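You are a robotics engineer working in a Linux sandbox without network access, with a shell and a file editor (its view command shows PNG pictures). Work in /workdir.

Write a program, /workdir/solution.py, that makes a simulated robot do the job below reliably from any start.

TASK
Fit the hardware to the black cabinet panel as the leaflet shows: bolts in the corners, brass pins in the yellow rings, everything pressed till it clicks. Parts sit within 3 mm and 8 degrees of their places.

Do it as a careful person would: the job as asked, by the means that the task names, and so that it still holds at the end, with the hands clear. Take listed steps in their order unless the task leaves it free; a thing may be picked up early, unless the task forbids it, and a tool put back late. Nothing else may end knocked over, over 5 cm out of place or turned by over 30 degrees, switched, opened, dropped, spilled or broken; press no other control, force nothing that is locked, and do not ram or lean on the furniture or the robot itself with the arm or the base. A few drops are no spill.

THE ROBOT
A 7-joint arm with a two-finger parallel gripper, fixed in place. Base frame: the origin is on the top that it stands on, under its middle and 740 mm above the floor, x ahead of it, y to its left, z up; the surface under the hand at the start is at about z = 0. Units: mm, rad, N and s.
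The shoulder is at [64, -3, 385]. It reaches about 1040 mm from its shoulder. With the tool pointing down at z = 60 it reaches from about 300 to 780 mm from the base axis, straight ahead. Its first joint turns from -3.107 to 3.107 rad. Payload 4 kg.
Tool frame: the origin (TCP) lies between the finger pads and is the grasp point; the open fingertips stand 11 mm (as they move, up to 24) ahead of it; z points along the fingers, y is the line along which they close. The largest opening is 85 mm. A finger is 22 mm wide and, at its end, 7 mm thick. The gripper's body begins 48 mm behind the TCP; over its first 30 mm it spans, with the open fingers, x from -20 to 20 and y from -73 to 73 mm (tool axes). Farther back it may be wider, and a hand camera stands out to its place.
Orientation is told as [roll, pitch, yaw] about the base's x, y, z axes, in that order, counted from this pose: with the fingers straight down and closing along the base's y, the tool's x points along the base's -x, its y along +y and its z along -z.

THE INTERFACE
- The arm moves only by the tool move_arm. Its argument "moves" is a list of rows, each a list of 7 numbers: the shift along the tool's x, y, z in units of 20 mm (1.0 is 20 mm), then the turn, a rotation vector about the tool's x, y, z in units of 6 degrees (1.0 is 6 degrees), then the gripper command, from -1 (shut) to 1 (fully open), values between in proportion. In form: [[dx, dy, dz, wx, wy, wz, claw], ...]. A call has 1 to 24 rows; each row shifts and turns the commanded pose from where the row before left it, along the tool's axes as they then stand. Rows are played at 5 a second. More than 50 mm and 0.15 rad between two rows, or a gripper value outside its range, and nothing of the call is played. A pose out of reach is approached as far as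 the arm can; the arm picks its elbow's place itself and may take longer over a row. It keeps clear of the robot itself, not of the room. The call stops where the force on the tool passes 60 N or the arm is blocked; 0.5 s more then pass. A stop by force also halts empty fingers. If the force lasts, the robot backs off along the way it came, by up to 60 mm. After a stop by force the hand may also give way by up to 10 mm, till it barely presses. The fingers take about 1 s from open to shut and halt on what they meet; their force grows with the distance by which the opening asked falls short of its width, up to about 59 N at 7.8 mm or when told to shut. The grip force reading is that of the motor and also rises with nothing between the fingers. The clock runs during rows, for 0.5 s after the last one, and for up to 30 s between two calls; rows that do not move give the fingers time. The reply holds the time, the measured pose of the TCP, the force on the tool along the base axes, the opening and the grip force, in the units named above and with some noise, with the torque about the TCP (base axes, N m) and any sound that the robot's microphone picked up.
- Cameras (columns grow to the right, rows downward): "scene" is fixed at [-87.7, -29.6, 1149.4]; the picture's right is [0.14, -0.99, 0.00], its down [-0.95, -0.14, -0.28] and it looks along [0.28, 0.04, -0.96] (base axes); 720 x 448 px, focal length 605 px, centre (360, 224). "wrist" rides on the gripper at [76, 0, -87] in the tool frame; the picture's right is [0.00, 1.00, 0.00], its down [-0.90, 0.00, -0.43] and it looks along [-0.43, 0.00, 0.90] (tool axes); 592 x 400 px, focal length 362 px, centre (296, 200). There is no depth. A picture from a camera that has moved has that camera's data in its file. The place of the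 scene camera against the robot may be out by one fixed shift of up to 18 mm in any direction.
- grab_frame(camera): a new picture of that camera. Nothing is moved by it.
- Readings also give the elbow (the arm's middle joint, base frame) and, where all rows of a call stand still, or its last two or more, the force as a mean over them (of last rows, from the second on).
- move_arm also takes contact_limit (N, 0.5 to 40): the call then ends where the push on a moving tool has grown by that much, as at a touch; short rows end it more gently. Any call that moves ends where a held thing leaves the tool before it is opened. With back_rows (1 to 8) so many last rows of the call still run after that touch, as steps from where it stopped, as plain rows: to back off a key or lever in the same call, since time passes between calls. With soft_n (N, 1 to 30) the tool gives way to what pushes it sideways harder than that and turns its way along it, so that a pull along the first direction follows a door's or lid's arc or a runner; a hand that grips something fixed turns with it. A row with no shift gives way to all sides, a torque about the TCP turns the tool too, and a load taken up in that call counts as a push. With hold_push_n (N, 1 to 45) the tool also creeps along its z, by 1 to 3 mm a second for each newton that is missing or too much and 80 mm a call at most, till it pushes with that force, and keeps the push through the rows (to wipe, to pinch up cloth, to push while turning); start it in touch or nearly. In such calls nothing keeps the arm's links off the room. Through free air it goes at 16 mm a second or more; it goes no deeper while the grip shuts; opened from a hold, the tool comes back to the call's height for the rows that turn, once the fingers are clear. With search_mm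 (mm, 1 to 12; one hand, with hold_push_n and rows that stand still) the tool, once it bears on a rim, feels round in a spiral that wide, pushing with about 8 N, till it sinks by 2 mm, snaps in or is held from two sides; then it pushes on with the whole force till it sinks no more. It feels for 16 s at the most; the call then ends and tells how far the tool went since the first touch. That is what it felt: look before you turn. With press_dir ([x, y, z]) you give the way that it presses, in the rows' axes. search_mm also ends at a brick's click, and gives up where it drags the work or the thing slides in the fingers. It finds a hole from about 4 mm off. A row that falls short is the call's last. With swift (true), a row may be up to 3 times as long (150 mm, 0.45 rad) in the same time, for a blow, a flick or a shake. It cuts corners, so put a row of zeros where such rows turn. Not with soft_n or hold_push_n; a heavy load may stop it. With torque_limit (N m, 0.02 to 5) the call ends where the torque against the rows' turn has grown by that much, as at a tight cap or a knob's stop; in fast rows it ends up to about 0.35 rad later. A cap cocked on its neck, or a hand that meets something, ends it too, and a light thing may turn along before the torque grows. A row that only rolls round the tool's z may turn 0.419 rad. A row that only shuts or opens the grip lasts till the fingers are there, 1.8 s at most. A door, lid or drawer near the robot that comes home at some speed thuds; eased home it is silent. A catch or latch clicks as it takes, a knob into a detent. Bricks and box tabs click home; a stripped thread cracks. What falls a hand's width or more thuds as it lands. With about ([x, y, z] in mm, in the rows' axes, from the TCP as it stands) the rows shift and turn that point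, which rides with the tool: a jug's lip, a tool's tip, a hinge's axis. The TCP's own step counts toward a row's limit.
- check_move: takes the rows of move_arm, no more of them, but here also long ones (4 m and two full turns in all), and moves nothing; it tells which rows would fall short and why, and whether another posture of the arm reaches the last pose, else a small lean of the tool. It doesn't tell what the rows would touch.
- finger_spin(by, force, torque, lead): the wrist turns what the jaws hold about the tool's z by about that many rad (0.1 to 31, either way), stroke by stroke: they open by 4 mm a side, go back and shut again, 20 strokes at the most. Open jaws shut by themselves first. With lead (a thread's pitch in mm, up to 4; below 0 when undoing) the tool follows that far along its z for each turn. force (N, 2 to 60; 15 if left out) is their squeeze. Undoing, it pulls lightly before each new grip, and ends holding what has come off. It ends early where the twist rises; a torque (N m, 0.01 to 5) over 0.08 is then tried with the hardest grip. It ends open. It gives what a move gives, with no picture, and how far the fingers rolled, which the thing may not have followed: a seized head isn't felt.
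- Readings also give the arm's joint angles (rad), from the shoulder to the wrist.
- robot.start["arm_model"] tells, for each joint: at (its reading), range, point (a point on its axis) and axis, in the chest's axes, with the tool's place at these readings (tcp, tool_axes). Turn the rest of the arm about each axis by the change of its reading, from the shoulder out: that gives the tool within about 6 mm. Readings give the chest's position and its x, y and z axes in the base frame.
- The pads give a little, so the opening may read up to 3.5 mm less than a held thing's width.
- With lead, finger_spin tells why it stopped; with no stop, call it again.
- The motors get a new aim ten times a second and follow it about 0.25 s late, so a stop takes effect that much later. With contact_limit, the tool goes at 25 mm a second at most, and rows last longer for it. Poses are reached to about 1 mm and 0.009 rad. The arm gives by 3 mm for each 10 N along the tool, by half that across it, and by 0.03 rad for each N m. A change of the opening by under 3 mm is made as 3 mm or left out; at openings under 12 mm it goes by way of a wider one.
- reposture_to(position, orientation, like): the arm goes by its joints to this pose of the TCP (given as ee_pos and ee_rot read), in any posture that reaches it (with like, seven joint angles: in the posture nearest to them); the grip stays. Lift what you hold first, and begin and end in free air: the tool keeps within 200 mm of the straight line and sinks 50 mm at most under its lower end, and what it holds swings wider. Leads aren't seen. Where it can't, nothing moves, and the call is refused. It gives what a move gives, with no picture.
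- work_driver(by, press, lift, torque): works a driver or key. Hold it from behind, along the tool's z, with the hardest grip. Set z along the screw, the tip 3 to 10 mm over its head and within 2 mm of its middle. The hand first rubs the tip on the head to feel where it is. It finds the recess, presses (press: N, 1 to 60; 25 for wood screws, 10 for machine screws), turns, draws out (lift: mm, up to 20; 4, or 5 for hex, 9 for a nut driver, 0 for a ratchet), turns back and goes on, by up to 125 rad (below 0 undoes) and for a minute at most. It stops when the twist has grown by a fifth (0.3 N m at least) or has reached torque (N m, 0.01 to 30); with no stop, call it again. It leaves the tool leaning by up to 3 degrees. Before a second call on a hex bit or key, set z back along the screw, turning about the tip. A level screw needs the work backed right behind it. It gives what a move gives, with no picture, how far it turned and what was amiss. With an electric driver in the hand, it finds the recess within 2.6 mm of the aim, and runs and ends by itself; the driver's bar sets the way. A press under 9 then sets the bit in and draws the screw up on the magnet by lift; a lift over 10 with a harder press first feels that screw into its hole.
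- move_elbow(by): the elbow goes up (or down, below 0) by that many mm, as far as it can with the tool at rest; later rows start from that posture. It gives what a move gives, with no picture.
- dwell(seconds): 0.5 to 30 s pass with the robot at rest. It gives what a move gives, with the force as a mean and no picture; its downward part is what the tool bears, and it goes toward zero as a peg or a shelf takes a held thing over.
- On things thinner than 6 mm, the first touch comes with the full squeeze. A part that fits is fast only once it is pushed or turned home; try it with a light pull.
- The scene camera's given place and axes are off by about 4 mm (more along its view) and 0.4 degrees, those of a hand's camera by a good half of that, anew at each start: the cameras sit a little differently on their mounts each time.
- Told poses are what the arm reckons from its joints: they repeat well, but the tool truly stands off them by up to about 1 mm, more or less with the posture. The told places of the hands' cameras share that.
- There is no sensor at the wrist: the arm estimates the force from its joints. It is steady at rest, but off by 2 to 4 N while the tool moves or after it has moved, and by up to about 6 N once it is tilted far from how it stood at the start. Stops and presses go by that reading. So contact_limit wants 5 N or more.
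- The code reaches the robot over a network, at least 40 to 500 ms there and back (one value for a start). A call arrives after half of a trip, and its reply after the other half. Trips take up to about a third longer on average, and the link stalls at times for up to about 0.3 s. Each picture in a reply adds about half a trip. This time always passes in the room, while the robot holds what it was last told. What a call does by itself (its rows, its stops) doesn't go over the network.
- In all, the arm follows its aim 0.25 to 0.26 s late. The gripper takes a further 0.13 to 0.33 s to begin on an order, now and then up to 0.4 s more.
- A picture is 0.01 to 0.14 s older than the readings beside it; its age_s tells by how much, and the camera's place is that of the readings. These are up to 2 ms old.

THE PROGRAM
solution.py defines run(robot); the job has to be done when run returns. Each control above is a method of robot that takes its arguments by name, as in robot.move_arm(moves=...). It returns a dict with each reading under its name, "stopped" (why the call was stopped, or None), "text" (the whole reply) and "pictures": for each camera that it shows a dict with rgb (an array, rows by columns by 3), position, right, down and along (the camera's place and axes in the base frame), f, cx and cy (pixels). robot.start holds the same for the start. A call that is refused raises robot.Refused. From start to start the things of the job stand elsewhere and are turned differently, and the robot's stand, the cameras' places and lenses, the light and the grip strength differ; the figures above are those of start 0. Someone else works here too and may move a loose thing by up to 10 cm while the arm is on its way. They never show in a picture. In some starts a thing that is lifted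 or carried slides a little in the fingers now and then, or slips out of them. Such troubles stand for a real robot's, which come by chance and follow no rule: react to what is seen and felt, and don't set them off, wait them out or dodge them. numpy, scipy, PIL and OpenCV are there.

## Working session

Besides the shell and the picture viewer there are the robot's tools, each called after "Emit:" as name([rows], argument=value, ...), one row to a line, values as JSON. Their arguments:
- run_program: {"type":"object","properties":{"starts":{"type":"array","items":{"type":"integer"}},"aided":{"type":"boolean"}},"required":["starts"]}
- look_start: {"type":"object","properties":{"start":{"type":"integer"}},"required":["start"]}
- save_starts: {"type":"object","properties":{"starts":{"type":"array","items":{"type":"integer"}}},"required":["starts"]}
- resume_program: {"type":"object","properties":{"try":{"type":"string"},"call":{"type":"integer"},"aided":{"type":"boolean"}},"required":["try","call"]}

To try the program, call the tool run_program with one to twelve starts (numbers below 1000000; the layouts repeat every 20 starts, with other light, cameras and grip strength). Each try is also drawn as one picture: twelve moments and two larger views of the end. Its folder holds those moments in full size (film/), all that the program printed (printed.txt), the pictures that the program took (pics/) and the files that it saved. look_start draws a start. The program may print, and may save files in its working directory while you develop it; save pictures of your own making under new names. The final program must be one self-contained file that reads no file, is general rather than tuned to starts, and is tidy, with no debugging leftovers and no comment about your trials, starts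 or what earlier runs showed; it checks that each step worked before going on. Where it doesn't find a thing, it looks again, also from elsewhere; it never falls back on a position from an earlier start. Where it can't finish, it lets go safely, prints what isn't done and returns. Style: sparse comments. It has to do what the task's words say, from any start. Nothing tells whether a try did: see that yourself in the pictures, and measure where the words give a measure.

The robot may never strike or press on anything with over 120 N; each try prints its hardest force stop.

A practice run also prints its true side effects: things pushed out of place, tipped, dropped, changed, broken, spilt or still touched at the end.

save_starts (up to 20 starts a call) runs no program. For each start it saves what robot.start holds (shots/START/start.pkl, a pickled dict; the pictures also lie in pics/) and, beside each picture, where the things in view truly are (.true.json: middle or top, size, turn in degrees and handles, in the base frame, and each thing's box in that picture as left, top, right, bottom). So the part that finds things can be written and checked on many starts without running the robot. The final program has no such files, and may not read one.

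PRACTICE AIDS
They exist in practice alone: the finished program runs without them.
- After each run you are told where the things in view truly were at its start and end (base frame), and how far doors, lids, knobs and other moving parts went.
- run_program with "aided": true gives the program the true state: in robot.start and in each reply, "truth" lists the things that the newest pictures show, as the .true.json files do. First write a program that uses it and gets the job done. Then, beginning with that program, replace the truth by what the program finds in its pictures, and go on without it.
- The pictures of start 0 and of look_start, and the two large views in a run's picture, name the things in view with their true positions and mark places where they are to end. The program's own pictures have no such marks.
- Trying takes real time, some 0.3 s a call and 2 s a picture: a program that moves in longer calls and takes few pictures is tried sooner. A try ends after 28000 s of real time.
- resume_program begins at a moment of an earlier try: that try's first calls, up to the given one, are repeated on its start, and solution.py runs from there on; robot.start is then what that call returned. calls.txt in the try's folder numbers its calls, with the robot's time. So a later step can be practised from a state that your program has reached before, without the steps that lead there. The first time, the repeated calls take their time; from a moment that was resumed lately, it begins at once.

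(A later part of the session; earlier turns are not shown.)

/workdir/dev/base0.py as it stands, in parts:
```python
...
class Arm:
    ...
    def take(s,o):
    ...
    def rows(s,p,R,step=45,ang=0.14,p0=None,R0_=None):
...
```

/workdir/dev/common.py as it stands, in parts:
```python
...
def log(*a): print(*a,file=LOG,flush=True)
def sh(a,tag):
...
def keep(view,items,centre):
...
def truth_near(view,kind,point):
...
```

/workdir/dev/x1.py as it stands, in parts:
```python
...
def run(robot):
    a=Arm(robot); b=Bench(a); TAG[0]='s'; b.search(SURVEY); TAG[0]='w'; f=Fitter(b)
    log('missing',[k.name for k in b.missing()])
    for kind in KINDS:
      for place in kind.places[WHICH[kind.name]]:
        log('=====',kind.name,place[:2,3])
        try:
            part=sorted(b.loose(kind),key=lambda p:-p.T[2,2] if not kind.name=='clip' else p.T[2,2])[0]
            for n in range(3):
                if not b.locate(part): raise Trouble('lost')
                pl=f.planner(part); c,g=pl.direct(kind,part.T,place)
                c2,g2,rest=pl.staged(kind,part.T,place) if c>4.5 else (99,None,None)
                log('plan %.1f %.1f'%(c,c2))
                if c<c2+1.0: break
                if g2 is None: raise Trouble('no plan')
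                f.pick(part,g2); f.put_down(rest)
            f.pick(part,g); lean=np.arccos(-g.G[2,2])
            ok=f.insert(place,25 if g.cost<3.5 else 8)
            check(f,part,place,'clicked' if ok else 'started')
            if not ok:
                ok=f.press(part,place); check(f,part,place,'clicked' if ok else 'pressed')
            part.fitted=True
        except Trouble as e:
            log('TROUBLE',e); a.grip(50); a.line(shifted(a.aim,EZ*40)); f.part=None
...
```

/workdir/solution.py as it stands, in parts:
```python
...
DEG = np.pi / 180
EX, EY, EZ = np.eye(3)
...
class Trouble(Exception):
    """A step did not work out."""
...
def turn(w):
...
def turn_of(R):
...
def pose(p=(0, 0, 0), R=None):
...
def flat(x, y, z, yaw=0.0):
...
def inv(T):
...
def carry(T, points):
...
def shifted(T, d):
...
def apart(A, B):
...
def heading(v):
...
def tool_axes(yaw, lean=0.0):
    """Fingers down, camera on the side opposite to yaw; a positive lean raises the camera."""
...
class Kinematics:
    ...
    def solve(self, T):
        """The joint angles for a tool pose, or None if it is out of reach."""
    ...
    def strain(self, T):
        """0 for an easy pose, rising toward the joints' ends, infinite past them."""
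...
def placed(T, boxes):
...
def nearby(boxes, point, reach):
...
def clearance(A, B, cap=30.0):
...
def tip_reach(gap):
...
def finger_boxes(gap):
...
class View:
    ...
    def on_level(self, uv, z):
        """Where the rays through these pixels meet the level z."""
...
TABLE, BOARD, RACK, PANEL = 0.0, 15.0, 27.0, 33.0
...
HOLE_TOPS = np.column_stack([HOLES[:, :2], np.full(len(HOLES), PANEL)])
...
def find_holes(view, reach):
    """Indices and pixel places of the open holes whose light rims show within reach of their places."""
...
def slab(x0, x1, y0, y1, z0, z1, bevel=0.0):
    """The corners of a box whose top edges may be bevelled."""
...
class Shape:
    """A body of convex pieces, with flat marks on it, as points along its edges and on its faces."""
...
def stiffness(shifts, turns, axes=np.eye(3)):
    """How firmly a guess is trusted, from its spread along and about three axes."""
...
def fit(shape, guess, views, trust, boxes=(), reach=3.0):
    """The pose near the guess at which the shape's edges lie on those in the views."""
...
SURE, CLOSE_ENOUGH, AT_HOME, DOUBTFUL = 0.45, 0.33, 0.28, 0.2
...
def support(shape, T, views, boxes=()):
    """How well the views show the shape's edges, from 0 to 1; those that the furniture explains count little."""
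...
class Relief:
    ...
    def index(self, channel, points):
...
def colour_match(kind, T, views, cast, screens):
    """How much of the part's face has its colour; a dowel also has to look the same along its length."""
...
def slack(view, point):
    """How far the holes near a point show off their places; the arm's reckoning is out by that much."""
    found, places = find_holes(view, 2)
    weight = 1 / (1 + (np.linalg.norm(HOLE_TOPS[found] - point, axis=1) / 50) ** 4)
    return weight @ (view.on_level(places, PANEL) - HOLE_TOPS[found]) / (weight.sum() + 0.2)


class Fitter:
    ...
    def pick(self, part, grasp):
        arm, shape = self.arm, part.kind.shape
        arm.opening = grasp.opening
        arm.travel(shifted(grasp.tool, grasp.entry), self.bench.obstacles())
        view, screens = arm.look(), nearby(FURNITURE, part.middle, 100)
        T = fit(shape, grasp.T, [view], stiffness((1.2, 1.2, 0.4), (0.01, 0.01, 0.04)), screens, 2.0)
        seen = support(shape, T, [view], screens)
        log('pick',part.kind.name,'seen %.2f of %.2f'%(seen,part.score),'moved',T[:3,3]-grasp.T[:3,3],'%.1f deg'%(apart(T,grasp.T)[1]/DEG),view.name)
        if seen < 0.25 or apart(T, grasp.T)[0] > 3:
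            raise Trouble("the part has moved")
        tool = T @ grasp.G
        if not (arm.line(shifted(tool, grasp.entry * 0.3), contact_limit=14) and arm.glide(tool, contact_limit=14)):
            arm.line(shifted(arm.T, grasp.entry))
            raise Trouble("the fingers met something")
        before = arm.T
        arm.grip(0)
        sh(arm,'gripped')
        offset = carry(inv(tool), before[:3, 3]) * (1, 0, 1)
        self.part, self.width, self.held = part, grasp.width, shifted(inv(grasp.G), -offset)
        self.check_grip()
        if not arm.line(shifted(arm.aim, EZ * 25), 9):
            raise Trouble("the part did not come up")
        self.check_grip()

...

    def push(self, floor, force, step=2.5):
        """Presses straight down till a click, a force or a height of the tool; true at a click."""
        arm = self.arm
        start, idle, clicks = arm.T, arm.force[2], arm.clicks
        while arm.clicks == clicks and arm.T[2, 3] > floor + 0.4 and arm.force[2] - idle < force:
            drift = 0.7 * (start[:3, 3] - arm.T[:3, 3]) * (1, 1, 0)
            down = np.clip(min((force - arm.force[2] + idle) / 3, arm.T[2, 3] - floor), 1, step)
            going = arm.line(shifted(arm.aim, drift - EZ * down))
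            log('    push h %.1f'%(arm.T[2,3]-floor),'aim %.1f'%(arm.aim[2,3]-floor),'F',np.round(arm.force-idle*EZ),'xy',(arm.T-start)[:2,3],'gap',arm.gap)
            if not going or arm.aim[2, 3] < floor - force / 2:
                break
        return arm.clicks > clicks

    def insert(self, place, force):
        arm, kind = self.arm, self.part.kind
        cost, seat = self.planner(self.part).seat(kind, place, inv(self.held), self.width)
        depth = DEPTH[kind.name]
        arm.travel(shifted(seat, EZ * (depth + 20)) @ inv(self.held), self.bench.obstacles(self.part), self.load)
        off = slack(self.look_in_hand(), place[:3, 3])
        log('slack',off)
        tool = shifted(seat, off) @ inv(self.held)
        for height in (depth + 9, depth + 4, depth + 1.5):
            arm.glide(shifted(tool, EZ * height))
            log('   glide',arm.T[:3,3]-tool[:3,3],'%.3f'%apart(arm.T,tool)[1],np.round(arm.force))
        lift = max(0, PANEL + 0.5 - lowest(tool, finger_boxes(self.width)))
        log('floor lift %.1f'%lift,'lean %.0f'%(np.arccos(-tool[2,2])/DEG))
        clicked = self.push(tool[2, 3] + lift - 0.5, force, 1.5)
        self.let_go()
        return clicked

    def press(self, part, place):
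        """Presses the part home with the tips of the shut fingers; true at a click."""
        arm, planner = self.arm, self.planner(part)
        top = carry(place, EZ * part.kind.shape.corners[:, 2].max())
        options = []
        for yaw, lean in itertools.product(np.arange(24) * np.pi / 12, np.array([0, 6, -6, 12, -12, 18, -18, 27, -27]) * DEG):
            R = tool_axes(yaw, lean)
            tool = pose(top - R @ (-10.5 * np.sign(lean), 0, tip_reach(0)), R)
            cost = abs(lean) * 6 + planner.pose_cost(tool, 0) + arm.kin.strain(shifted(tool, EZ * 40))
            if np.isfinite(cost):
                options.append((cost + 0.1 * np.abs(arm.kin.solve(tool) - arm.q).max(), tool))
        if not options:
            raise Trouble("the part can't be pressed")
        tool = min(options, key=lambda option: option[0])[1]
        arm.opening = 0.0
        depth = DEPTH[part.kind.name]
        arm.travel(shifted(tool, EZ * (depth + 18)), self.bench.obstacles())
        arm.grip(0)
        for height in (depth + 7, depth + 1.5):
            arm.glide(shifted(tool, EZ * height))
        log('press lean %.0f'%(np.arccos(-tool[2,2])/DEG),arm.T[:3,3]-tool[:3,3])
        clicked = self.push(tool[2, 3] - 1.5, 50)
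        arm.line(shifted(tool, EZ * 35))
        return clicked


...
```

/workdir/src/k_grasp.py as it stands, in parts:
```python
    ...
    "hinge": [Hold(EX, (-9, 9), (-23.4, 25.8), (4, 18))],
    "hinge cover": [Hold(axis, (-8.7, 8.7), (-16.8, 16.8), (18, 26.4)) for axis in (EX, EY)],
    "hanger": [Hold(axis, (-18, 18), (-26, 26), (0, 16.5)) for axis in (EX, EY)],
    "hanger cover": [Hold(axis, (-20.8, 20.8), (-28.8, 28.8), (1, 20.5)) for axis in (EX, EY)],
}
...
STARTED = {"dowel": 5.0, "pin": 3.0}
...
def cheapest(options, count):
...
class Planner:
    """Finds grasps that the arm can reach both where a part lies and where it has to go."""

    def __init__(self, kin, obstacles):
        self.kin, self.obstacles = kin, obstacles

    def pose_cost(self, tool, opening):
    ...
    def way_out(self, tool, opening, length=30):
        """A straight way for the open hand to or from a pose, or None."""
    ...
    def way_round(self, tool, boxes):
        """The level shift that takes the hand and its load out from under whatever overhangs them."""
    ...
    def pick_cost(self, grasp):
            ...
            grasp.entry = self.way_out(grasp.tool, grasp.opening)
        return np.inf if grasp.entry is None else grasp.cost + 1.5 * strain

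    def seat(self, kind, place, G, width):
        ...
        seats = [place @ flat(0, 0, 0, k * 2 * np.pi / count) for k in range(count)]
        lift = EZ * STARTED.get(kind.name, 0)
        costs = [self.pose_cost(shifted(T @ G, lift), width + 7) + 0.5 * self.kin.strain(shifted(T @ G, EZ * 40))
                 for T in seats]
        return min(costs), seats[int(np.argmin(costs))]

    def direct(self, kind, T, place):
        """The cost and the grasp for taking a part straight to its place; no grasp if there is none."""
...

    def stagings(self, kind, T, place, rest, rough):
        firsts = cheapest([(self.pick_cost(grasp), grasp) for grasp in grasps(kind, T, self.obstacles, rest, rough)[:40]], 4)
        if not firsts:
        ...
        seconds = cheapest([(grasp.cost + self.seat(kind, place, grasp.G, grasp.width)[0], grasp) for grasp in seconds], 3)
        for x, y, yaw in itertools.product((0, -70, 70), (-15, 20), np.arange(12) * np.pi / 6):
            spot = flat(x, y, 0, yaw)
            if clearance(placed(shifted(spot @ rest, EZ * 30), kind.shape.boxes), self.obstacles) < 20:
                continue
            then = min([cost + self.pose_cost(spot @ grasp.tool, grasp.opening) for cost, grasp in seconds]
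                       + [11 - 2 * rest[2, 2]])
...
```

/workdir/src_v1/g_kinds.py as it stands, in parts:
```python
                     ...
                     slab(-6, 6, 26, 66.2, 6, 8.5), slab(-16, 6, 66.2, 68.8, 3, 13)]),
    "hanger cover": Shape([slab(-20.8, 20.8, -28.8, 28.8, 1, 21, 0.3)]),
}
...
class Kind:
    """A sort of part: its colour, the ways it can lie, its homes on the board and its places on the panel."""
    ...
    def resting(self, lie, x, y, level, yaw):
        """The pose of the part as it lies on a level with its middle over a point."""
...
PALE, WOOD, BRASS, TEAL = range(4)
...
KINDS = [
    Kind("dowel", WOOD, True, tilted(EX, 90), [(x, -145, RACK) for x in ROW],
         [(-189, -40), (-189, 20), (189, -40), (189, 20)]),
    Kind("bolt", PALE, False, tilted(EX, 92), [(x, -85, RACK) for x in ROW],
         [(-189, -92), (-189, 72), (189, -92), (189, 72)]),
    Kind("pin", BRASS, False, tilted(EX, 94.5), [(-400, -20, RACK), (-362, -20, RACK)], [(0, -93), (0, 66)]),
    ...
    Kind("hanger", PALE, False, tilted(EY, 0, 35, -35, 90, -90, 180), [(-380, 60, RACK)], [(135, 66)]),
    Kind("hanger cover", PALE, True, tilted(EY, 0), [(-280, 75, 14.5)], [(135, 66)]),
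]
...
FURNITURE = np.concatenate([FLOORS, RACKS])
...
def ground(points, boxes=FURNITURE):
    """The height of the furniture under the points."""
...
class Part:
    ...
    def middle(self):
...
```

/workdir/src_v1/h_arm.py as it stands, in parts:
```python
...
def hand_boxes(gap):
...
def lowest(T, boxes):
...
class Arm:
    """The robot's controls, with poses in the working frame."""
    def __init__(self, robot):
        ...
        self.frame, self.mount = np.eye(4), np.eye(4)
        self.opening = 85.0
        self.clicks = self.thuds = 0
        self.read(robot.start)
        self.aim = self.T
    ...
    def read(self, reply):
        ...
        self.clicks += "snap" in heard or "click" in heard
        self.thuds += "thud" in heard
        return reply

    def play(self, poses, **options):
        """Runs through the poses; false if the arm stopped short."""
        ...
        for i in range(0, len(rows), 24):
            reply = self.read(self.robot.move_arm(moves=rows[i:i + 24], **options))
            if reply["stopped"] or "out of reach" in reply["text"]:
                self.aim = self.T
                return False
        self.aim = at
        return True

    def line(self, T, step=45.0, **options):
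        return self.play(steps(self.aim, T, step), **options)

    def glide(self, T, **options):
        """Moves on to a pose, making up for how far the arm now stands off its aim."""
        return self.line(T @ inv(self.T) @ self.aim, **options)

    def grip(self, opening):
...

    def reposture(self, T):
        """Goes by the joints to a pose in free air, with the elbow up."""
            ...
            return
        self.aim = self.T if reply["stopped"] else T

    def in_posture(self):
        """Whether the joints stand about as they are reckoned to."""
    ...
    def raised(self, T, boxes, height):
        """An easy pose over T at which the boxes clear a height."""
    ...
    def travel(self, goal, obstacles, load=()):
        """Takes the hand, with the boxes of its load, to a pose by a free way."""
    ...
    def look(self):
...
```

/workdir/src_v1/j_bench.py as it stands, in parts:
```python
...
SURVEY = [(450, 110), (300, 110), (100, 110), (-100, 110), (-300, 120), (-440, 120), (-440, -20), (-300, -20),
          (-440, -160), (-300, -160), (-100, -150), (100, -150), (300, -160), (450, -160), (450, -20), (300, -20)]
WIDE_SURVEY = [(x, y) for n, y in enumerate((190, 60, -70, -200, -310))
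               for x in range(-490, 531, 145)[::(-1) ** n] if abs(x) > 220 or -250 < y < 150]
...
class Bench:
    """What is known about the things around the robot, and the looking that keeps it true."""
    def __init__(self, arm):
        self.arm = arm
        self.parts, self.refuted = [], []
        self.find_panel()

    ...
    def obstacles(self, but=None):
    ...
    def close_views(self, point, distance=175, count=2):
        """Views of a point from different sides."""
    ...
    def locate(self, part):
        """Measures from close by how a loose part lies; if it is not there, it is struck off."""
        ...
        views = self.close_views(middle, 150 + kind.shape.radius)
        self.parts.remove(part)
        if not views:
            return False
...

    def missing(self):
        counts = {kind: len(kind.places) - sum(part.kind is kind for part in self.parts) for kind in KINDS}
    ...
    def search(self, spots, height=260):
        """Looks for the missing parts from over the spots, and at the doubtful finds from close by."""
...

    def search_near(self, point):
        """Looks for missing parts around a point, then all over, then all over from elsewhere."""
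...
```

```bash
cd /workdir && cat > src/l_work.py <<'E'


# ---------------------------------------------------------------- handling

# How far over its seat a part is when it first can touch, and when it has surely gone in.
DEPTHS = {"dowel": (12, 9.7), "bolt": (10, 7.5), "pin": (9, 6.8), "clip": (9, 6.5), "plate": (10, 7.5), "hinge": (7, 6),
          "hinge cover": (4.5, 5), "hanger": (10, 7.5), "hanger cover": (17.5, 5)}


def slack(view, point):
    """How far the holes near a point show off their places; the arm's reckoning is out by that much."""
    found, places = find_holes(view, 2)
    weight = 1 / (1 + (np.linalg.norm(HOLE_TOPS[found] - point, axis=1) / 50) ** 4)
    return weight @ (view.on_level(places, PANEL) - HOLE_TOPS[found]) / (weight.sum() + 0.2)


class Hand:
    """Takes parts, sets them down, puts them in and presses on them."""

    def __init__(self, bench):
        self.bench, self.arm = bench, bench.arm
        self.part = self.held = None
        self.failed = []

    def planner(self, part):
        return Planner(self.arm.kin, self.bench.obstacles(part), self.failed)

    @property
    def load(self):
        return placed(self.held, self.part.kind.shape.boxes)

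    def pick(self, part, grasp):
        arm, shape = self.arm, part.kind.shape
        self.failed.append(grasp.tool)
        arm.opening = grasp.opening
        arm.travel(shifted(grasp.tool, grasp.entry), self.bench.obstacles())
        view, screens = arm.look(), nearby(FURNITURE, part.middle, 100)
        T = fit(shape, grasp.T, [view], stiffness((1.2, 1.2, 0.4), (0.01, 0.01, 0.04)), screens, 2.0)
        seen = support(shape, T, [view], screens)
        log('pick',part.kind.name,'w %.0f/%.0f lean %.0f cost %.1f'%(grasp.width,grasp.opening,lean_of(grasp.tool),grasp.cost),'seen %.2f of %.2f'%(seen,part.score),'moved',carry(T,shape.middle)-carry(grasp.T,shape.middle),'%.1f deg'%(apart(T,grasp.T)[1]/DEG),view.name)
        keep(view,[(shape,grasp.T),(shape,T)],carry(T,shape.middle))
        if seen < 0.25 or apart(T, grasp.T)[0] > 3:
            raise Trouble("the part has moved")
        tool = T @ inv(grasp.T) @ grasp.tool
        if not (arm.line(shifted(tool, grasp.entry * 0.3), contact_limit=14) and arm.glide(tool, contact_limit=14)
                and apart(arm.T, tool)[0] < 2.2):
            sh(arm,'met')
            arm.line(shifted(arm.T, grasp.entry))
            raise Trouble("the fingers met something")
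        offset = carry(inv(tool), arm.T[:3, 3]) * (1, 0, 1)
        self.part, self.held = part, shifted(inv(grasp.G), -offset)
        arm.take(grasp.width)
        sh(arm,'gripped')
        if not arm.line(shifted(arm.aim, EZ * 25), 9):
            raise Trouble("the part did not come up")
        self.failed.pop()

    def look_in_hand(self):
        """Corrects how the part sits in the fingers, between which it may have slid; gives the view."""
        arm, shape = self.arm, self.part.kind.shape
        view, guess, axes = arm.look(), arm.T @ self.held, arm.T[:3, :3]
        pads = arm.T @ pose(EZ * (tip_reach(arm.gap) - 5))
        trust = stiffness((0.8, 0.15, 0.8), (0.004, 0.03, 0.004), axes)
        fits = [fit(shape, guess, [view], trust, (), 2.5)]
        for x, z, pitch in itertools.product((0, 4, -4), (0, 4, -4, 8), (0, 0.15, -0.15, 0.35, -0.35)):
            slid = pads @ pose((x, 0, z), turn(EY * pitch)) @ inv(pads) @ guess
            fits.append(fit(shape, slid, [view], trust / 2, (), 2.5))
        scores = np.array([support(shape, T, [view]) for T in fits])
        k = np.argmax(scores * [1 - min(0.2, apart(T, fits[0])[0] / 15 + apart(T, fits[0])[1]) - 0.04 * (T is not fits[0])
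                                for T in fits])
        T = fits[k]
        log('inhand','%.2f>%.2f k%d %.2f'%(support(shape,guess,[view]),scores[0],k,scores.max()),(T[:3,3]-guess[:3,3])@axes,turn_of(T[:3,:3]@guess[:3,:3].T)@axes/DEG,view.name)
        keep(view,[(shape,guess),(shape,T)],carry(T,shape.middle))
        self.held = inv(arm.T) @ T
        return view

    def let_go(self):
        arm, part = self.arm, self.part
        part.T = arm.T @ self.held
        arm.line(arm.T)
        self.part = None
        arm.release()
        way = self.planner(part).way_out(arm.T, arm.opening)
        arm.line(shifted(arm.aim, EZ * 30 if way is None else way))

    def put_down(self, rest):
        arm = self.arm
        arm.travel(shifted(rest, EZ * 20) @ inv(self.held), self.bench.obstacles(self.part), self.load)
        self.look_in_hand()
        tool = rest @ inv(self.held)
        if np.isinf(self.planner(self.part).pose_cost(shifted(tool, EZ * 3), arm.gap + 7)):
            tool = arm.T
        bottom = min(lowest(tool, hand_boxes(arm.gap)), carry(tool @ self.held, self.part.kind.shape.corners)[:, 2].min())
        arm.line(shifted(tool, EZ * (PANEL + 4 - bottom)))
        self.push(tool[2, 3] + PANEL - 0.5 - bottom, 5)
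        self.let_go()

    def push(self, floor, force, step=2.5):
        """Presses straight down till a click, a force or a height of the tool; true at a click."""
        arm = self.arm
        start, clicks = arm.T, arm.clicks
        idle = arm.force[2] - 3 * max(0.0, arm.T[2, 3] - arm.aim[2, 3] - 1)
        while arm.clicks == clicks and arm.T[2, 3] > floor + 0.4 and arm.force[2] - idle < force:
            drift = 0.7 * (start[:3, 3] - arm.T[:3, 3]) * (1, 1, 0)
            down = np.clip(min((force - arm.force[2] + idle) / 3, arm.T[2, 3] - floor), 1, step)
            going = arm.line(shifted(arm.aim, drift - EZ * down))
            log('    push h %.1f'%(arm.T[2,3]-floor),'aim %.1f'%(arm.aim[2,3]-floor),'F',np.round(arm.force-idle*EZ),'xy',(arm.T-start)[:2,3],'gap',arm.gap)
            if not going or arm.aim[2, 3] < floor - force / 2:
                break
        return arm.clicks > clicks

    def hover(self, place):
        """Brings the held part just over its place; gives the tool's pose with the part seated."""
        arm, kind, planner = self.arm, self.part.kind, self.planner(self.part)
        over, seat = EZ * (DEPTHS[kind.name][0] + 14), None
        for _ in range(3):
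            if seat is None or np.isinf(planner.seat_cost(kind, seat @ inv(self.held), arm.gap)):
                cost, seat = planner.seat(kind, place, inv(self.held), arm.gap)
                if np.isinf(cost):
                    break
            tool = shifted(seat, over) @ inv(self.held)
            detour = planner.way_round(tool, np.concatenate([hand_boxes(arm.gap), self.load]))
            if apart(arm.T, tool)[0] < 12 and apart(arm.T, tool)[1] < 0.2:
                detour = np.zeros(3)
            arm.travel(shifted(tool, detour), planner.obstacles, self.load)
            if detour.any():
                arm.line(tool, contact_limit=14)
            off = slack(self.look_in_hand(), place[:3, 3])
            log('slack',off,'detour',detour)
            shift, angle = apart(tool @ self.held, shifted(seat, over))
            if shift < 3 and angle < 0.08 and np.isfinite(planner.seat_cost(kind, seat @ inv(self.held), arm.gap)):
                return shifted(seat, off) @ inv(self.held)
        raise Trouble("the part sits badly in the fingers")

    def insert(self, place):
        """Puts the held part into its place and lets go of it; true if it clicked."""
        arm, kind = self.arm, self.part.kind
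        touch, entered = DEPTHS[kind.name]
        clicks = arm.clicks
        for attempt in range(3):
            tool = self.hover(place)
            for height in (touch + 8, touch + 4, touch + 1.5):
                arm.glide(shifted(tool, EZ * height))
                log('   glide',arm.T[:3,3]-tool[:3,3],'%.3f'%apart(arm.T,tool)[1],np.round(arm.force))
            lift = max(0, PANEL + 0.5 - lowest(tool, finger_boxes(arm.gap)))
            steep = kind.round and tool[2, 2] > -np.cos(25 * DEG) and abs(self.held[2, 2]) < np.cos(25 * DEG)
            log('floor lift %.1f'%lift,'lean %.0f'%lean_of(tool))
            idle = arm.force[2]
            self.push(tool[2, 3] + max(lift - 0.5, entered - 1.5), 13, 1.5)
            if attempt and arm.T[2, 3] > tool[2, 3] + entered:
                self.feel_for_hole(tool[2, 3] + touch + 1)
            if arm.T[2, 3] < tool[2, 3] + entered or arm.clicks > clicks:
                if arm.clicks == clicks:
                    self.push(tool[2, 3] + lift - 0.5, 14 if steep else 36, 1.5, idle)
                self.let_go()
                return arm.clicks > clicks
            log('blocked at %.1f'%(arm.T[2,3]-tool[2,3]))
            arm.line(shifted(tool, EZ * (touch + 14)))
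            if kind.name == "hanger cover" and attempt != 1:
                self.held = self.held @ flat(0, 0, 0, np.pi)
        raise Trouble("the part does not go in")

    def feel_for_hole(self, height):
        arm = self.arm
        arm.line(shifted(arm.T, EZ * (height - arm.T[2, 3])))
        arm.play([arm.aim] * 3, hold_push_n=10, search_mm=3, press_dir=(-arm.aim[2, :3]).tolist())
        sh(arm,'felt')
        arm.aim = arm.T

    def press(self, part, place):
        """Presses the part home with the tips of the shut fingers; true at a click."""
        arm, planner = self.arm, self.planner(part)
        top = carry(place, EZ * part.kind.shape.corners[:, 2].max())
        leans = np.array([0, 6, -6, 12, -12, 18, -18, 27, -27, 36]) * DEG
        options = []
        for yaw, lean in itertools.product(np.arange(24) * np.pi / 12, leans):
            R = tool_axes(yaw, lean)
            tool = pose(top - R @ (-10.5 * np.sign(lean), 0, tip_reach(0)), R)
            cost = abs(lean) * 6 + planner.pose_cost(tool, 0) + arm.kin.strain(shifted(tool, EZ * 40))
            if np.isfinite(cost):
                options.append((cost + 0.1 * np.abs(arm.kin.solve(tool) - arm.q).max(), tool))
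        if not options:
            raise Trouble("the part can't be pressed")
        tool = cheapest(options, 1)[0][1]
        arm.opening = 0.0
        height = max(part.T[2, 3] - place[2, 3], 2) + 4
        arm.travel(shifted(tool, EZ * (height + 20)), self.bench.obstacles())
        arm.grip(0)
        for over in (6, 0):
            arm.glide(shifted(tool, EZ * (height + over)))
        log('press lean %.0f'%lean_of(tool),arm.T[:3,3]-tool[:3,3])
        clicked = self.push(tool[2, 3] - 1.5, 50)
        arm.line(shifted(tool, EZ * 35))
        return clicked
E
python - <<'E'
s=open('/workdir/src/l_work.py').read()
s=s.replace('''    def push(self, floor, force, step=2.5):
        """Presses straight down till a click, a force or a height of the tool; true at a click."""
        arm = self.arm
        start, clicks = arm.T, arm.clicks
        idle = arm.force[2] - 3 * max(0.0, arm.T[2, 3] - arm.aim[2, 3] - 1)
        while arm.clicks == clicks and arm.T[2, 3] > floor + 0.4 and arm.force[2] - idle < force:
''','''    def push(self, floor, force, free, step=2.5):
        """Presses straight down till a click, a force or a height of the tool; free is a reading just before it touched."""
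        arm, (start, idle), clicks = self.arm, free, self.arm.clicks
        while arm.clicks == clicks and arm.T[2, 3] > floor + 0.4 and arm.force[2] - idle < force:
''')
s=s.replace('''                break
        return arm.clicks > clicks

    def hover''','''                break

    def hover''')
s=s.replace("self.push(tool[2, 3] + PANEL - 0.5 - bottom, 5)","self.push(tool[2, 3] + PANEL - 0.5 - bottom, 5, (arm.T, arm.force[2]))")
s=s.replace('''            idle = arm.force[2]
            self.push(tool[2, 3] + max(lift - 0.5, entered - 1.5), 13, 1.5)
''','''            idle = arm.force[2]
            self.push(tool[2, 3] + max(lift - 0.5, entered - 1.5), 13, (tool, idle), 1.5)
''')
s=s.replace("14 if steep else 36, 1.5, idle)","14 if steep else 36, (arm.T, idle), 1.5)")
s=s.replace('''        clicked = self.push(tool[2, 3] - 1.5, 50)
        arm.line(shifted(tool, EZ * 35))
        return clicked''','''        clicks = arm.clicks
        self.push(tool[2, 3] - 1.5, 50, (arm.T, arm.force[2]))
        arm.line(shifted(tool, EZ * 35))
        return arm.clicks > clicks''')
open('/workdir/src/l_work.py','w').write(s)

s=open('/workdir/src/k_grasp.py').read()
s=s.replace('''    def __init__(self, kin, obstacles):
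        self.kin, self.obstacles = kin, obstacles
''','''    def __init__(self, kin, obstacles, failed=()):
        self.kin, self.obstacles, self.failed = kin, obstacles, failed
''')
s=s.replace('''        return np.inf if grasp.entry is None else grasp.cost + 1.5 * strain
''','''        repeats = sum(shift < 5 and angle < 0.12 for shift, angle in (apart(grasp.tool, T) for T in self.failed))
        return np.inf if grasp.entry is None else grasp.cost + 1.5 * strain + 2 * repeats

    def seat_cost(self, kind, tool, width):
        return (self.pose_cost(shifted(tool, EZ * STARTED.get(kind.name, 1)), width + 7)
                + 0.5 * self.kin.strain(shifted(tool, EZ * 40)))
''')
s=s.replace('''        lift = EZ * STARTED.get(kind.name, 0)
        costs = [self.pose_cost(shifted(T @ G, lift), width + 7) + 0.5 * self.kin.strain(shifted(T @ G, EZ * 40))
                 for T in seats]
''','''        costs = [self.seat_cost(kind, T @ G, width) for T in seats]
''')
open('/workdir/src/k_grasp.py','w').write(s)

s=open('/workdir/src/h_arm.py').read()
s=s.replace('''        self.opening = 85.0
        self.clicks = self.thuds = 0
''','''        self.opening, self.holding = 85.0, None
        self.clicks = 0
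''')
s=s.replace('''        self.thuds += "thud" in heard
''','')
s=s.replace('''            reply = self.read(self.robot.move_arm(moves=rows[i:i + 24], **options))
            if reply["stopped"] or "out of reach" in reply["text"]:
                self.aim = self.T
                return False
        self.aim = at
        return True
''','''            reply = self.read(self.robot.move_arm(moves=rows[i:i + 24], **options))
            stopped = reply["stopped"] or "out of reach" in reply["text"]
            self.aim = self.T if stopped else poses[min(i + 23, len(poses) - 1)]
            self.check_grip()
            if stopped:
                return False
        return True

    def check_grip(self):
        if self.holding and not self.holding - 4.5 < self.gap < self.holding + 3:
            self.holding = None
            raise Trouble("the part is not held as it should be")
''')
s=s.replace('''    def reposture(self, T):''','''    def take(self, width):
        self.grip(0)
        self.holding = width
        self.check_grip()

    def release(self):
        self.holding = None
        self.grip(min(max(self.gap + 7, 13), 85))

    def reposture(self, T):''')
s=s.replace('''        self.aim = self.T if reply["stopped"] else T
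''','''        self.aim = self.T if reply["stopped"] else T
        self.check_grip()
''')
open('/workdir/src/h_arm.py','w').write(s)

s=open('/workdir/src/g_kinds.py').read()
s=s.replace('''"hanger cover": Shape([slab(-20.8, 20.8, -28.8, 28.8, 1, 21, 0.3)]),''','''"hanger cover": Shape([slab(-20.8, 20.8, -28.8, 28.8, 1, 21, 0.3)],
                          [(np.array([(-9.2, 28.8, 1), (9.2, 28.8, 1), (9.2, 28.8, 14.5), (-9.2, 28.8, 14.5)]), EY)]),''')
s=s.replace('Kind("hanger cover", PALE, True,','Kind("hanger cover", PALE, False,')
open('/workdir/src/g_kinds.py','w').write(s)

s=open('/workdir/src/j_bench.py').read()
s=s.replace('''    def missing(self):''','''    def stands_at(self, part, place, views):
        """Whether the views show the part on its place or part way into it."""
        kind, screens = part.kind, nearby(self.obstacles(part), place[:3, 3], 100)
        upright = place @ flat(0, 0, 1, heading((inv(place) @ part.T)[:, 0]))
        fits = [fit(kind.shape, guess, views, stiffness((0.8, 0.8, 2), 0.05), screens, 2.5)
                for guess in (part.T, upright, shifted(upright, EZ * 4))]
        T = max(fits, key=lambda T: support(kind.shape, T, views, screens))
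        score = support(kind.shape, T, views, screens) * np.sqrt(colour_match(kind, T, views, self.cast, screens))
        off = T[:3, 3] - place[:3, 3]
        log('stands',kind.name,'%.2f'%score,off,'tilt %.1f'%(np.arccos(T[2,2])/DEG),'truth',truth_off(views[0],kind,place),views[0].name)
        keep(views[0],[(kind.shape,T)],carry(T,kind.shape.middle))
        if score < CLOSE_ENOUGH or np.hypot(*off[:2]) > 3 or off[2] > 10 or T[2, 2] < np.cos(25 * DEG):
            return False
        part.T, part.score = T, score
        return True

    def strike_off(self, part, point):
        """Forgets where a part is, but for a point to begin the search at."""
        self.parts.remove(part)
        self.last_seen = point

    def missing(self):''')
s=s.replace('''        self.parts, self.refuted = [], []
''','''        self.parts, self.refuted, self.last_seen = [], [], None
''')
s=s.replace('''        self.parts.remove(part)
        if not views:''','''        self.strike_off(part, middle)
        if not views:''')
s=s[:s.index('    def search_near')]+'''    def search_for(self, kind):
        """Looks for a missing part around where one was last seen, then all over, then all over from elsewhere."""
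        plans = [(SURVEY + [(-100, -20), (100, -20)], 260), (WIDE_SURVEY, 230)]
        if self.last_seen is not None:
            x, y = np.clip(self.last_seen[:2], (-430, -170), (440, 110))
            plans.insert(0, ([(x + dx, y + dy) for dx, dy in ((-60, -50), (60, -50), (60, 50), (-60, 50))], 250))
        for spots, height in plans:
            if not self.loose(kind):
                self.search(spots, height)
'''
open('/workdir/src/j_bench.py','w').write(s)
E
cat > src/m_job.py <<'E'


# ---------------------------------------------------------------- the job

RESTS_ON = {"hinge": "plate", "hinge cover": "hinge", "hanger cover": "hanger"}


class Job:
    def __init__(self, arm):
        self.arm, self.bench = arm, Bench(arm)
        self.hand = Hand(self.bench)
        self.done = {}

    def plan(self, part, place):
        """The cost, the grasp, and the pose to lay the part down in first, if any."""
        planner = self.hand.planner(part)
        cost, grasp = planner.direct(part.kind, part.T, place)
        staged = planner.staged(part.kind, part.T, place) if cost > 4.5 else (np.inf, None, None)
        on_panel = (np.abs(part.middle[:2]) < (200, 130)).all()
        log('plan',part.kind.name,part.middle,'%.1f %.1f'%(cost,staged[0]))
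        return staged if staged[0] + (2.0 if on_panel else 0.3) < cost else (cost, grasp, None)

    def choose(self, kind, place):
        self.bench.search_for(kind)
        loose = self.bench.loose(kind)
        if not loose:
            raise Trouble("it was not found")
        return min(loose, key=lambda part: self.plan(part, place)[0]) if len(loose) > 1 else loose[0]

    def is_in(self, part, place):
        bench = self.bench
        if bench.stands_at(part, place, [self.arm.look()]):
            return True
        views = bench.close_views(carry(place, part.kind.shape.middle), 150 + part.kind.shape.radius)
        return bool(views) and bench.stands_at(part, place, views)

    def advance(self, part, place):
        """Takes a part one step toward its place; true once it has clicked in there."""
        hand = self.hand
        if not self.bench.locate(part):
            raise Trouble("the part is not where it was")
        _, grasp, rest = self.plan(part, place)
        if grasp is None:
            raise Trouble("there is no way to take it")
        hand.pick(part, grasp)
        if rest is not None:
            hand.put_down(rest)
            return False
        clicked = hand.insert(place)
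        if not self.is_in(part, place) and not clicked:
            return False
        return clicked or hand.press(part, place)

    def recover(self):
        """Leaves the hand empty, open and clear after a mishap."""
        arm, hand = self.arm, self.hand
        if arm.holding:
            rest = hand.planner(hand.part).parking(hand.part.kind, arm.T, hand.held)
            try:
                if rest is not None:
                    hand.put_down(rest)
            except Trouble:
                pass
        if arm.holding:
            hand.set_down_here()
        if hand.part:
            hand.part.T, hand.part = arm.T @ hand.held, None
            arm.release()
        arm.line(arm.raised(arm.T, hand_boxes(arm.gap), 80))

    def install(self, kind, place):
        part = None
        for _ in range(14):
            try:
                if part not in self.bench.loose(kind):
                    part = self.choose(kind, place)
                if self.advance(part, place):
                    part.T, part.fitted = place @ flat(0, 0, 0, heading((inv(place) @ part.T)[:, 0])), True
                    return part
            except Trouble as trouble:
                print(f"{kind.name}: {trouble}")
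                log('TROUBLE',trouble)
                if not self.bench.loose(kind) and part is None:
                    return None
                self.recover()
                part = None
        return None

    def work(self):
        self.bench.search(SURVEY)
        log('missing',[k.name for k in self.bench.missing()])
        for kind in KINDS:
            for n, place in enumerate(kind.places):
                if kind.name not in RESTS_ON or self.done.get((RESTS_ON[kind.name], n)):
                    log('=====',kind.name,place[:2,3],self.arm.reply['time'])
                    self.done[kind.name, n] = self.install(kind, place)


def run(robot):
    arm = Arm(robot)
    job = Job(arm)
    job.work()
    arm.opening = 85.0
    arm.line(arm.raised(arm.T, hand_boxes(85), 150))
    left = [f"{kind.name} {n + 1}" for kind in KINDS for n in range(len(kind.places)) if not job.done.get((kind.name, n))]
    print("Not done: " + ", ".join(left) if left else "All parts are fitted.")
E
python - <<'E'
s=open('/workdir/src/k_grasp.py').read()
s=s.replace('''    def stagings(self''','''    def spots(self, kind, rest):
        """The shifts and turns that take a part at rest to free room on the panel."""
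        for x, y, yaw in itertools.product((0, -70, 70), (-15, 20), np.arange(12) * np.pi / 6):
            spot = flat(x, y, 0, yaw)
            if clearance(placed(shifted(spot @ rest, EZ * 30), kind.shape.boxes), self.obstacles) > 20:
                yield spot

    def parking(self, kind, tool, held):
        """A pose on the panel in which the held part can be laid down as it is, or None."""
        rest = kind.resting((tool @ held)[:3, :3], 0, 0, PANEL, 0)
        sunk = max(0.0, PANEL + 1 - lowest(rest @ inv(held), hand_boxes(20)))
        best = cheapest([(self.pose_cost(shifted(spot @ rest @ inv(held), EZ * (sunk + 5)), 20), spot @ rest)
                         for spot in self.spots(kind, rest)], 1)
        return best[0][1] if best else None

    def stagings(self''')
s=s.replace('''        for x, y, yaw in itertools.product((0, -70, 70), (-15, 20), np.arange(12) * np.pi / 6):
            spot = flat(x, y, 0, yaw)
            if clearance(placed(shifted(spot @ rest, EZ * 30), kind.shape.boxes), self.obstacles) < 20:
                continue
            then =''','''        for spot in self.spots(kind, rest):
            then =''')
open('/workdir/src/k_grasp.py','w').write(s)
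s=open('/workdir/src/l_work.py').read()
s=s.replace('''    def push(self''','''    def set_down_here(self):
        """Lowers the held part till it touches, and lets go."""
        arm = self.arm
        drop = lowest(arm.T, np.concatenate([hand_boxes(arm.gap), self.load])) - ground(arm.T[:3, 3])
        arm.line(shifted(arm.T, -EZ * max(drop, 0.1)), 10, contact_limit=7)
        self.let_go()

    def push(self''')
open('/workdir/src/l_work.py','w').write(s)
s=open('/workdir/dev/common.py').read()
s+='''def lean_of(T): return np.arccos(np.clip(-T[2,2],-1,1))/DEG*(1 if T[2,0]>-0.01 else -1)
def truth_off(view,kind,place):
    p=carry(place,kind.shape.middle); t=truth_near(view,kind,p)
    return t and '%s tilt %d yaw %d'%(t[0]-p,t[1],t[2])
'''
open('/workdir/dev/common.py','w').write(s)
E
./mk.sh dev/common.py && python -c "import ast;ast.parse(open('solution.py').read())" && python -m pyflakes solution.py 2>&1 | head
```

```text
python3.13: No module named pyflakes
```

Emit:
run_program(starts=[240,241,243,244], aided=true)

```text
start 240: the program ran to its end; ended at 1843 s after 1116 calls; force stops 1, the hardest at 60 N; side effects: none; picture: runs/022_start240/film.png
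truly, at the start (base frame, mm): wooden dowel middle [307.0, 508.0, 19.0], turned 25.0 degrees; wooden dowel middle [356.0, 405.0, 19.0], turned -33.0 degrees; wooden dowel middle [185.0, 375.0, 30.0], turned -90.0 degrees; wooden dowel middle [338.0, 363.0, 19.0], turned -30.0 degrees; connecting bolt middle [245.0, 465.0, 39.0], turned -90.0 degrees; connecting bolt middle [245.0, 420.0, 39.0], turned -90.0 degrees; connecting bolt middle [245.0, 375.0, 39.0], turned -90.0 degrees; connecting bolt middle [245.0, 330.0, 39.0], turned -90.0 degrees; brass shelf pin middle [348.0, 473.0, 20.0], turned -19.0 degrees; brass shelf pin middle [397.0, 406.0, 20.0], turned 53.0 degrees; back panel clip middle [310.0, 385.0, 31.0], turned -90.0 degrees; back panel clip middle [345.0, 314.0, 22.0], turned -105.0 degrees; cross plate middle [185.0, -210.0, 27.0], turned -90.0 degrees; cross plate middle [169.0, -269.0, 25.0], turned -174.0 degrees; door hinge middle [272.0, -240.0, 26.0], turned 32.0 degrees; door hinge middle [290.0, -407.0, 11.0], turned 63.0 degrees
truly, at the end (base frame, mm): wooden dowel middle [291.0, -119.0, 36.0], turned -92.0 degrees; wooden dowel middle [351.0, -119.0, 36.0], turned -45.0 degrees; connecting bolt middle [402.0, 259.0, 46.0], turned -105.0 degrees; connecting bolt middle [238.0, 259.0, 46.0], turned -30.0 degrees; connecting bolt middle [239.0, -119.0, 45.0], turned 179.0 degrees; connecting bolt middle [403.0, -119.0, 45.0], turned 75.0 degrees; brass shelf pin middle [396.0, 70.0, 36.0], turned -105.0 degrees; back panel clip middle [428.0, 180.0, 37.0], turned 90.0 degrees; back panel clip middle [428.0, 15.0, 37.0], turned 90.0 degrees; cross plate middle [237.0, 191.0, 33.0], turned 90.0 degrees; cross plate middle [238.0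, -53.0, 33.0], turned -90.0 degrees; door hinge middle [208.0, 191.0, 43.0], turned -90.0 degrees; door hinge middle [208.0, -53.0, 43.0], turned -90.0 degrees; hinge cover middle [238.0, -53.0, 56.0], turned -90.0 degrees; hinge cover middle [237.0, 191.0, 56.0], turned -90.0 degrees; wall hanger middle [418.0, -65.0, 37.0], turned -90.0 degrees
dowel: there is no free way
pin: the part sits badly in the fingers
All parts are fitted.

start 241: the program crashed; ended at 700 s after 477 calls; force stops 0; side effects: none; picture: runs/022_start241/film.png
truly, at the start (base frame, mm): wooden dowel middle [641.0, 137.0, 19.0], turned 5.0 degrees; wooden dowel middle [505.0, 266.0, 19.0], turned -49.0 degrees; connecting bolt middle [537.0, 191.0, 39.0], turned -135.0 degrees; connecting bolt middle [506.0, 159.0, 39.0], turned -135.0 degrees; connecting bolt middle [474.0, 127.0, 39.0], turned -135.0 degrees; connecting bolt middle [442.0, 95.0, 39.0], turned -135.0 degrees; brass shelf pin middle [578.0, 202.0, 20.0], turned 125.0 degrees; brass shelf pin middle [633.0, -64.0, 5.0], turned -94.0 degrees; back panel clip middle [505.0, 15.0, 22.0], turned 120.0 degrees; back panel clip middle [486.0, 48.0, 31.0], turned -135.0 degrees; cross plate middle [18.0, -244.0, 27.0], turned -135.0 degrees; door hinge middle [-15.0, -453.0, 19.0], turned -69.0 degrees; hinge cover middle [186.0, -412.0, 32.0], turned -135.0 degrees; hinge cover middle [115.0, -483.0, 32.0], turned -135.0 degrees; wall hanger middle [655.0, 35.0, 29.0], turned 126.0 degrees; hanger cover middle [569.0, -4.0, 25.0], turned -135.0 degrees
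truly, at the end (base frame, mm): connecting bolt middle [119.0, -217.0, 45.0], turned -120.0 degrees; connecting bolt middle [503.0, -66.0, 45.0], turned 180.0 degrees; connecting bolt middle [387.0, 50.0, 45.0], turned -164.0 degrees; connecting bolt middle [235.0, -333.0, 45.0], turned 135.0 degrees; brass shelf pin middle [331.0, -163.0, 38.0], turned -91.0 degrees; brass shelf pin middle [249.0, -62.0, 38.0], turned 162.0 degrees; back panel clip middle [505.0, 15.0, 22.0], turned 120.0 degrees; back panel clip middle [486.0, 48.0, 31.0], turned -135.0 degrees; cross plate middle [18.0, -244.0, 27.0], turned -135.0 degrees; door hinge middle [-16.0, -453.0, 19.0], turned -69.0 degrees; hinge cover middle [186.0, -412.0, 32.0], turned -135.0 degrees; hinge cover middle [115.0, -483.0, 32.0], turned -135.0 degrees; wall hanger middle [655.0, 35.0, 29.0], turned 126.0 degrees; hanger cover middle [569.0, -4.0, 25.0], turned -135.0 degrees; cabinet panel middle [318.0, -149.0, 24.0], turned -135.0 degrees; hardware kit board middle [301.0, -131.0, 15.0], turned -135.0 degrees
dowel: the part sits badly in the fingers
pin: the part is not held as it should be
Traceback (most recent call last):
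  File "solution.py", line 1927, in run
    job.work()
    ~~~~~~~~^^
  File "solution.py", line 1921, in work
    self.done[kind.name, n] = self.install(kind, place)
                              ~~~~~~~~~~~~^^^^^^^^^^^^^
  File "solution.py", line 1902, in install
    if self.advance(part, place):
       ~~~~~~~~~~~~^^^^^^^^^^^^^
  File "solution.py", line 1865, in advance
    if not self.bench.locate(part):
           ~~~~~~~~~~~~~~~~~^^^^^^
  File "solution.py", line 1968, in _l
    m,s,n=part.middle,part.score,COUNT[0]; r=_loc(b,part)
                                             ~~~~^^^^^^^^
  File "solution.py", line 1328, in locate
    best = examine(kind, part.T, views, self.cast)
  File "solution.py", line 1114, in examine
    score = support(kind.shape, T, views, screens) * (1 - 0.4 * ramp(abs(lift_of(kind, T)), 1.5, 6))
            ~~~~~~~^^^^^^^^^^^^^^^^^^^^^^^^^^^^^^^
  File "solution.py", line 937, in support
    known = ((distance < 6) & (np.abs(np.sum((places[k] - uv[:, None]) * normals[k], axis=2)) < 2.5)
                                              ~~~~~~^^^
IndexError: index 1 is out of bounds for axis 0 with size 1

start 243: the program ran to its end; ended at 3478 s after 1696 calls; force stops 0; side effects: none; picture: runs/022_start243/film.png
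truly, at the start (base frame, mm): connecting bolt middle [245.0, 220.0, 39.0], turned -90.0 degrees; connecting bolt middle [245.0, 175.0, 39.0], turned -90.0 degrees; connecting bolt middle [245.0, 130.0, 39.0], turned -90.0 degrees; brass shelf pin middle [463.0, 120.0, 20.0], turned -72.0 degrees; back panel clip middle [310.0, 185.0, 31.0], turned -90.0 degrees; back panel clip middle [339.0, 101.0, 22.0], turned 28.0 degrees; cross plate middle [185.0, -410.0, 27.0], turned -90.0 degrees; cross plate middle [93.0, -541.0, 10.0], turned 52.0 degrees; door hinge middle [301.0, -410.0, 28.0], turned -90.0 degrees; door hinge middle [271.0, -546.0, 26.0], turned 47.0 degrees; hinge cover middle [423.0, -410.0, 32.0], turned -90.0 degrees; hinge cover middle [423.0, -510.0, 32.0], turned -90.0 degrees; wall hanger middle [448.0, 264.0, 29.0], turned 141.0 degrees; hanger cover middle [405.0, 150.0, 25.0], turned -90.0 degrees; hardware leaflet middle [590.0, -183.0, 133.0], turned -90.0 degrees; cabinet panel middle [330.0, -130.0, 24.0], turned -90.0 degrees
truly, at the end (base frame, mm): wooden dowel middle [290.0, -319.0, 36.0], turned 89.0 degrees; connecting bolt middle [238.0, 59.0, 46.0], turned -150.0 degrees; connecting bolt middle [402.0, 59.0, 45.0], turned 46.0 degrees; connecting bolt middle [238.0, -319.0, 46.0], turned 150.0 degrees; connecting bolt middle [402.0, -319.0, 45.0], turned -166.0 degrees; brass shelf pin middle [396.0, -130.0, 36.0], turned 65.0 degrees; back panel clip middle [428.0, -20.0, 37.0], turned 90.0 degrees; back panel clip middle [428.0, -185.0, 37.0], turned 90.0 degrees; cross plate middle [237.0, -252.0, 33.0], turned -90.0 degrees; cross plate middle [237.0, -8.0, 33.0], turned 90.0 degrees; door hinge middle [208.0, -8.0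, 43.0], turned -90.0 degrees; door hinge middle [208.0, -253.0, 43.0], turned -90.0 degrees; hinge cover middle [237.0, -252.0, 56.0], turned 90.0 degrees; hinge cover middle [237.0, -8.0, 56.0], turned -90.0 degrees; wall hanger middle [418.0, -265.0, 37.0], turned -90.0 degrees; hanger cover middle [396.0, -265.0, 43.0], turned -90.0 degrees
dowel: the part is not where it was
dowel: the arm did not arrive
dowel: the arm did not arrive
dowel: the fingers met something
dowel: the fingers met something
dowel: the fingers met something
dowel: the fingers met something
dowel: the part does not go in
dowel: the part sits badly in the fingers
dowel: the part is not where it was
dowel: the part is not where it was
dowel: the part has moved
dowel: there is no way to take it
dowel: the part is not held as it should be
dowel: the part has moved
dowel: there is no way to take it
dowel: the part is not held as it should be
dowel: there is no way to take it
dowel: the part is not held as it should be
dowel: there is no way to take it
dowel: the part is not where it was
dowel: the part is not where it was
dowel: the part is not where it was
pin: the part sits badly in the fingers
pin: the part sits badly in the fingers
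hanger cover: the fingers met something
hanger cover: the fingers met something
Not done: dowel 4

start 244: the program ran to its end; ended at 1971 s after 1302 calls; force stops 0; side effects: none; picture: runs/022_start244/film.png
truly, at the start (base frame, mm): wooden dowel middle [359.0, 392.0, 19.0], turned 34.0 degrees; wooden dowel middle [464.0, 339.0, 19.0], turned -59.0 degrees; wooden dowel middle [352.0, 337.0, 19.0], turned -106.0 degrees; wooden dowel middle [325.0, 299.0, 19.0], turned -51.0 degrees; brass shelf pin middle [192.0, 528.0, 5.0], turned 161.0 degrees; back panel clip middle [310.0, 385.0, 31.0], turned -90.0 degrees; back panel clip middle [369.0, 309.0, 22.0], turned -4.0 degrees; cross plate middle [294.0, -406.0, 10.0], turned -169.0 degrees; cross plate middle [173.0, -383.0, 18.0], turned 87.0 degrees; door hinge middle [301.0, -310.0, 28.0], turned -90.0 degrees; hinge cover middle [423.0, -210.0, 32.0], turned -90.0 degrees; wall hanger middle [395.0, 474.0, 30.0], turned 151.0 degrees; hanger cover middle [405.0, 350.0, 25.0], turned -90.0 degrees; hardware leaflet middle [596.0, 53.0, 133.0], turned -86.0 degrees; cabinet panel middle [330.0, 70.0, 24.0], turned -90.0 degrees; hardware kit board middle [305.0, 70.0, 15.0], turned -90.0 degrees
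truly, at the end (base frame, mm): wooden dowel middle [290.0, -120.0, 37.0], turned 135.0 degrees; wooden dowel middle [350.0, -120.0, 36.0], turned 0.0 degrees; connecting bolt middle [238.0, -120.0, 46.0], turned -80.0 degrees; connecting bolt middle [402.0, -120.0, 45.0], turned -15.0 degrees; brass shelf pin middle [396.0, 69.0, 36.0], turned -156.0 degrees; back panel clip middle [428.0, 179.0, 37.0], turned 90.0 degrees; back panel clip middle [428.0, 14.0, 37.0], turned -90.0 degrees; cross plate middle [237.0, 191.0, 33.0], turned 90.0 degrees; cross plate middle [237.0, -53.0, 33.0], turned -90.0 degrees; door hinge middle [208.0, -53.0, 43.0], turned -90.0 degrees; door hinge middle [208.0, 191.0, 43.0], turned -90.0 degrees; hinge cover middle [237.0, 191.0, 56.0], turned -90.0 degrees; hinge cover middle [237.0, -53.0, 56.0], turned -89.0 degrees; wall hanger middle [418.0, -66.0, 37.0], turned -90.0 degrees; hanger cover middle [396.0, -66.0, 43.0], turned -90.0 degrees; cabinet panel middle [330.0, 69.0, 24.0], turned -90.0 degrees
dowel: the part sits badly in the fingers
dowel: the part sits badly in the fingers
pin: the part is not held as it should be
pin: the part is not held as it should be
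pin: the part sits badly in the fingers
pin: the part is not held as it should be
pin: the part is not held as it should be
pin: the part sits badly in the fingers
clip: the part is not held as it should be
clip: the part is not held as it should be
clip: the part is not where it was
All parts are fitted.
```

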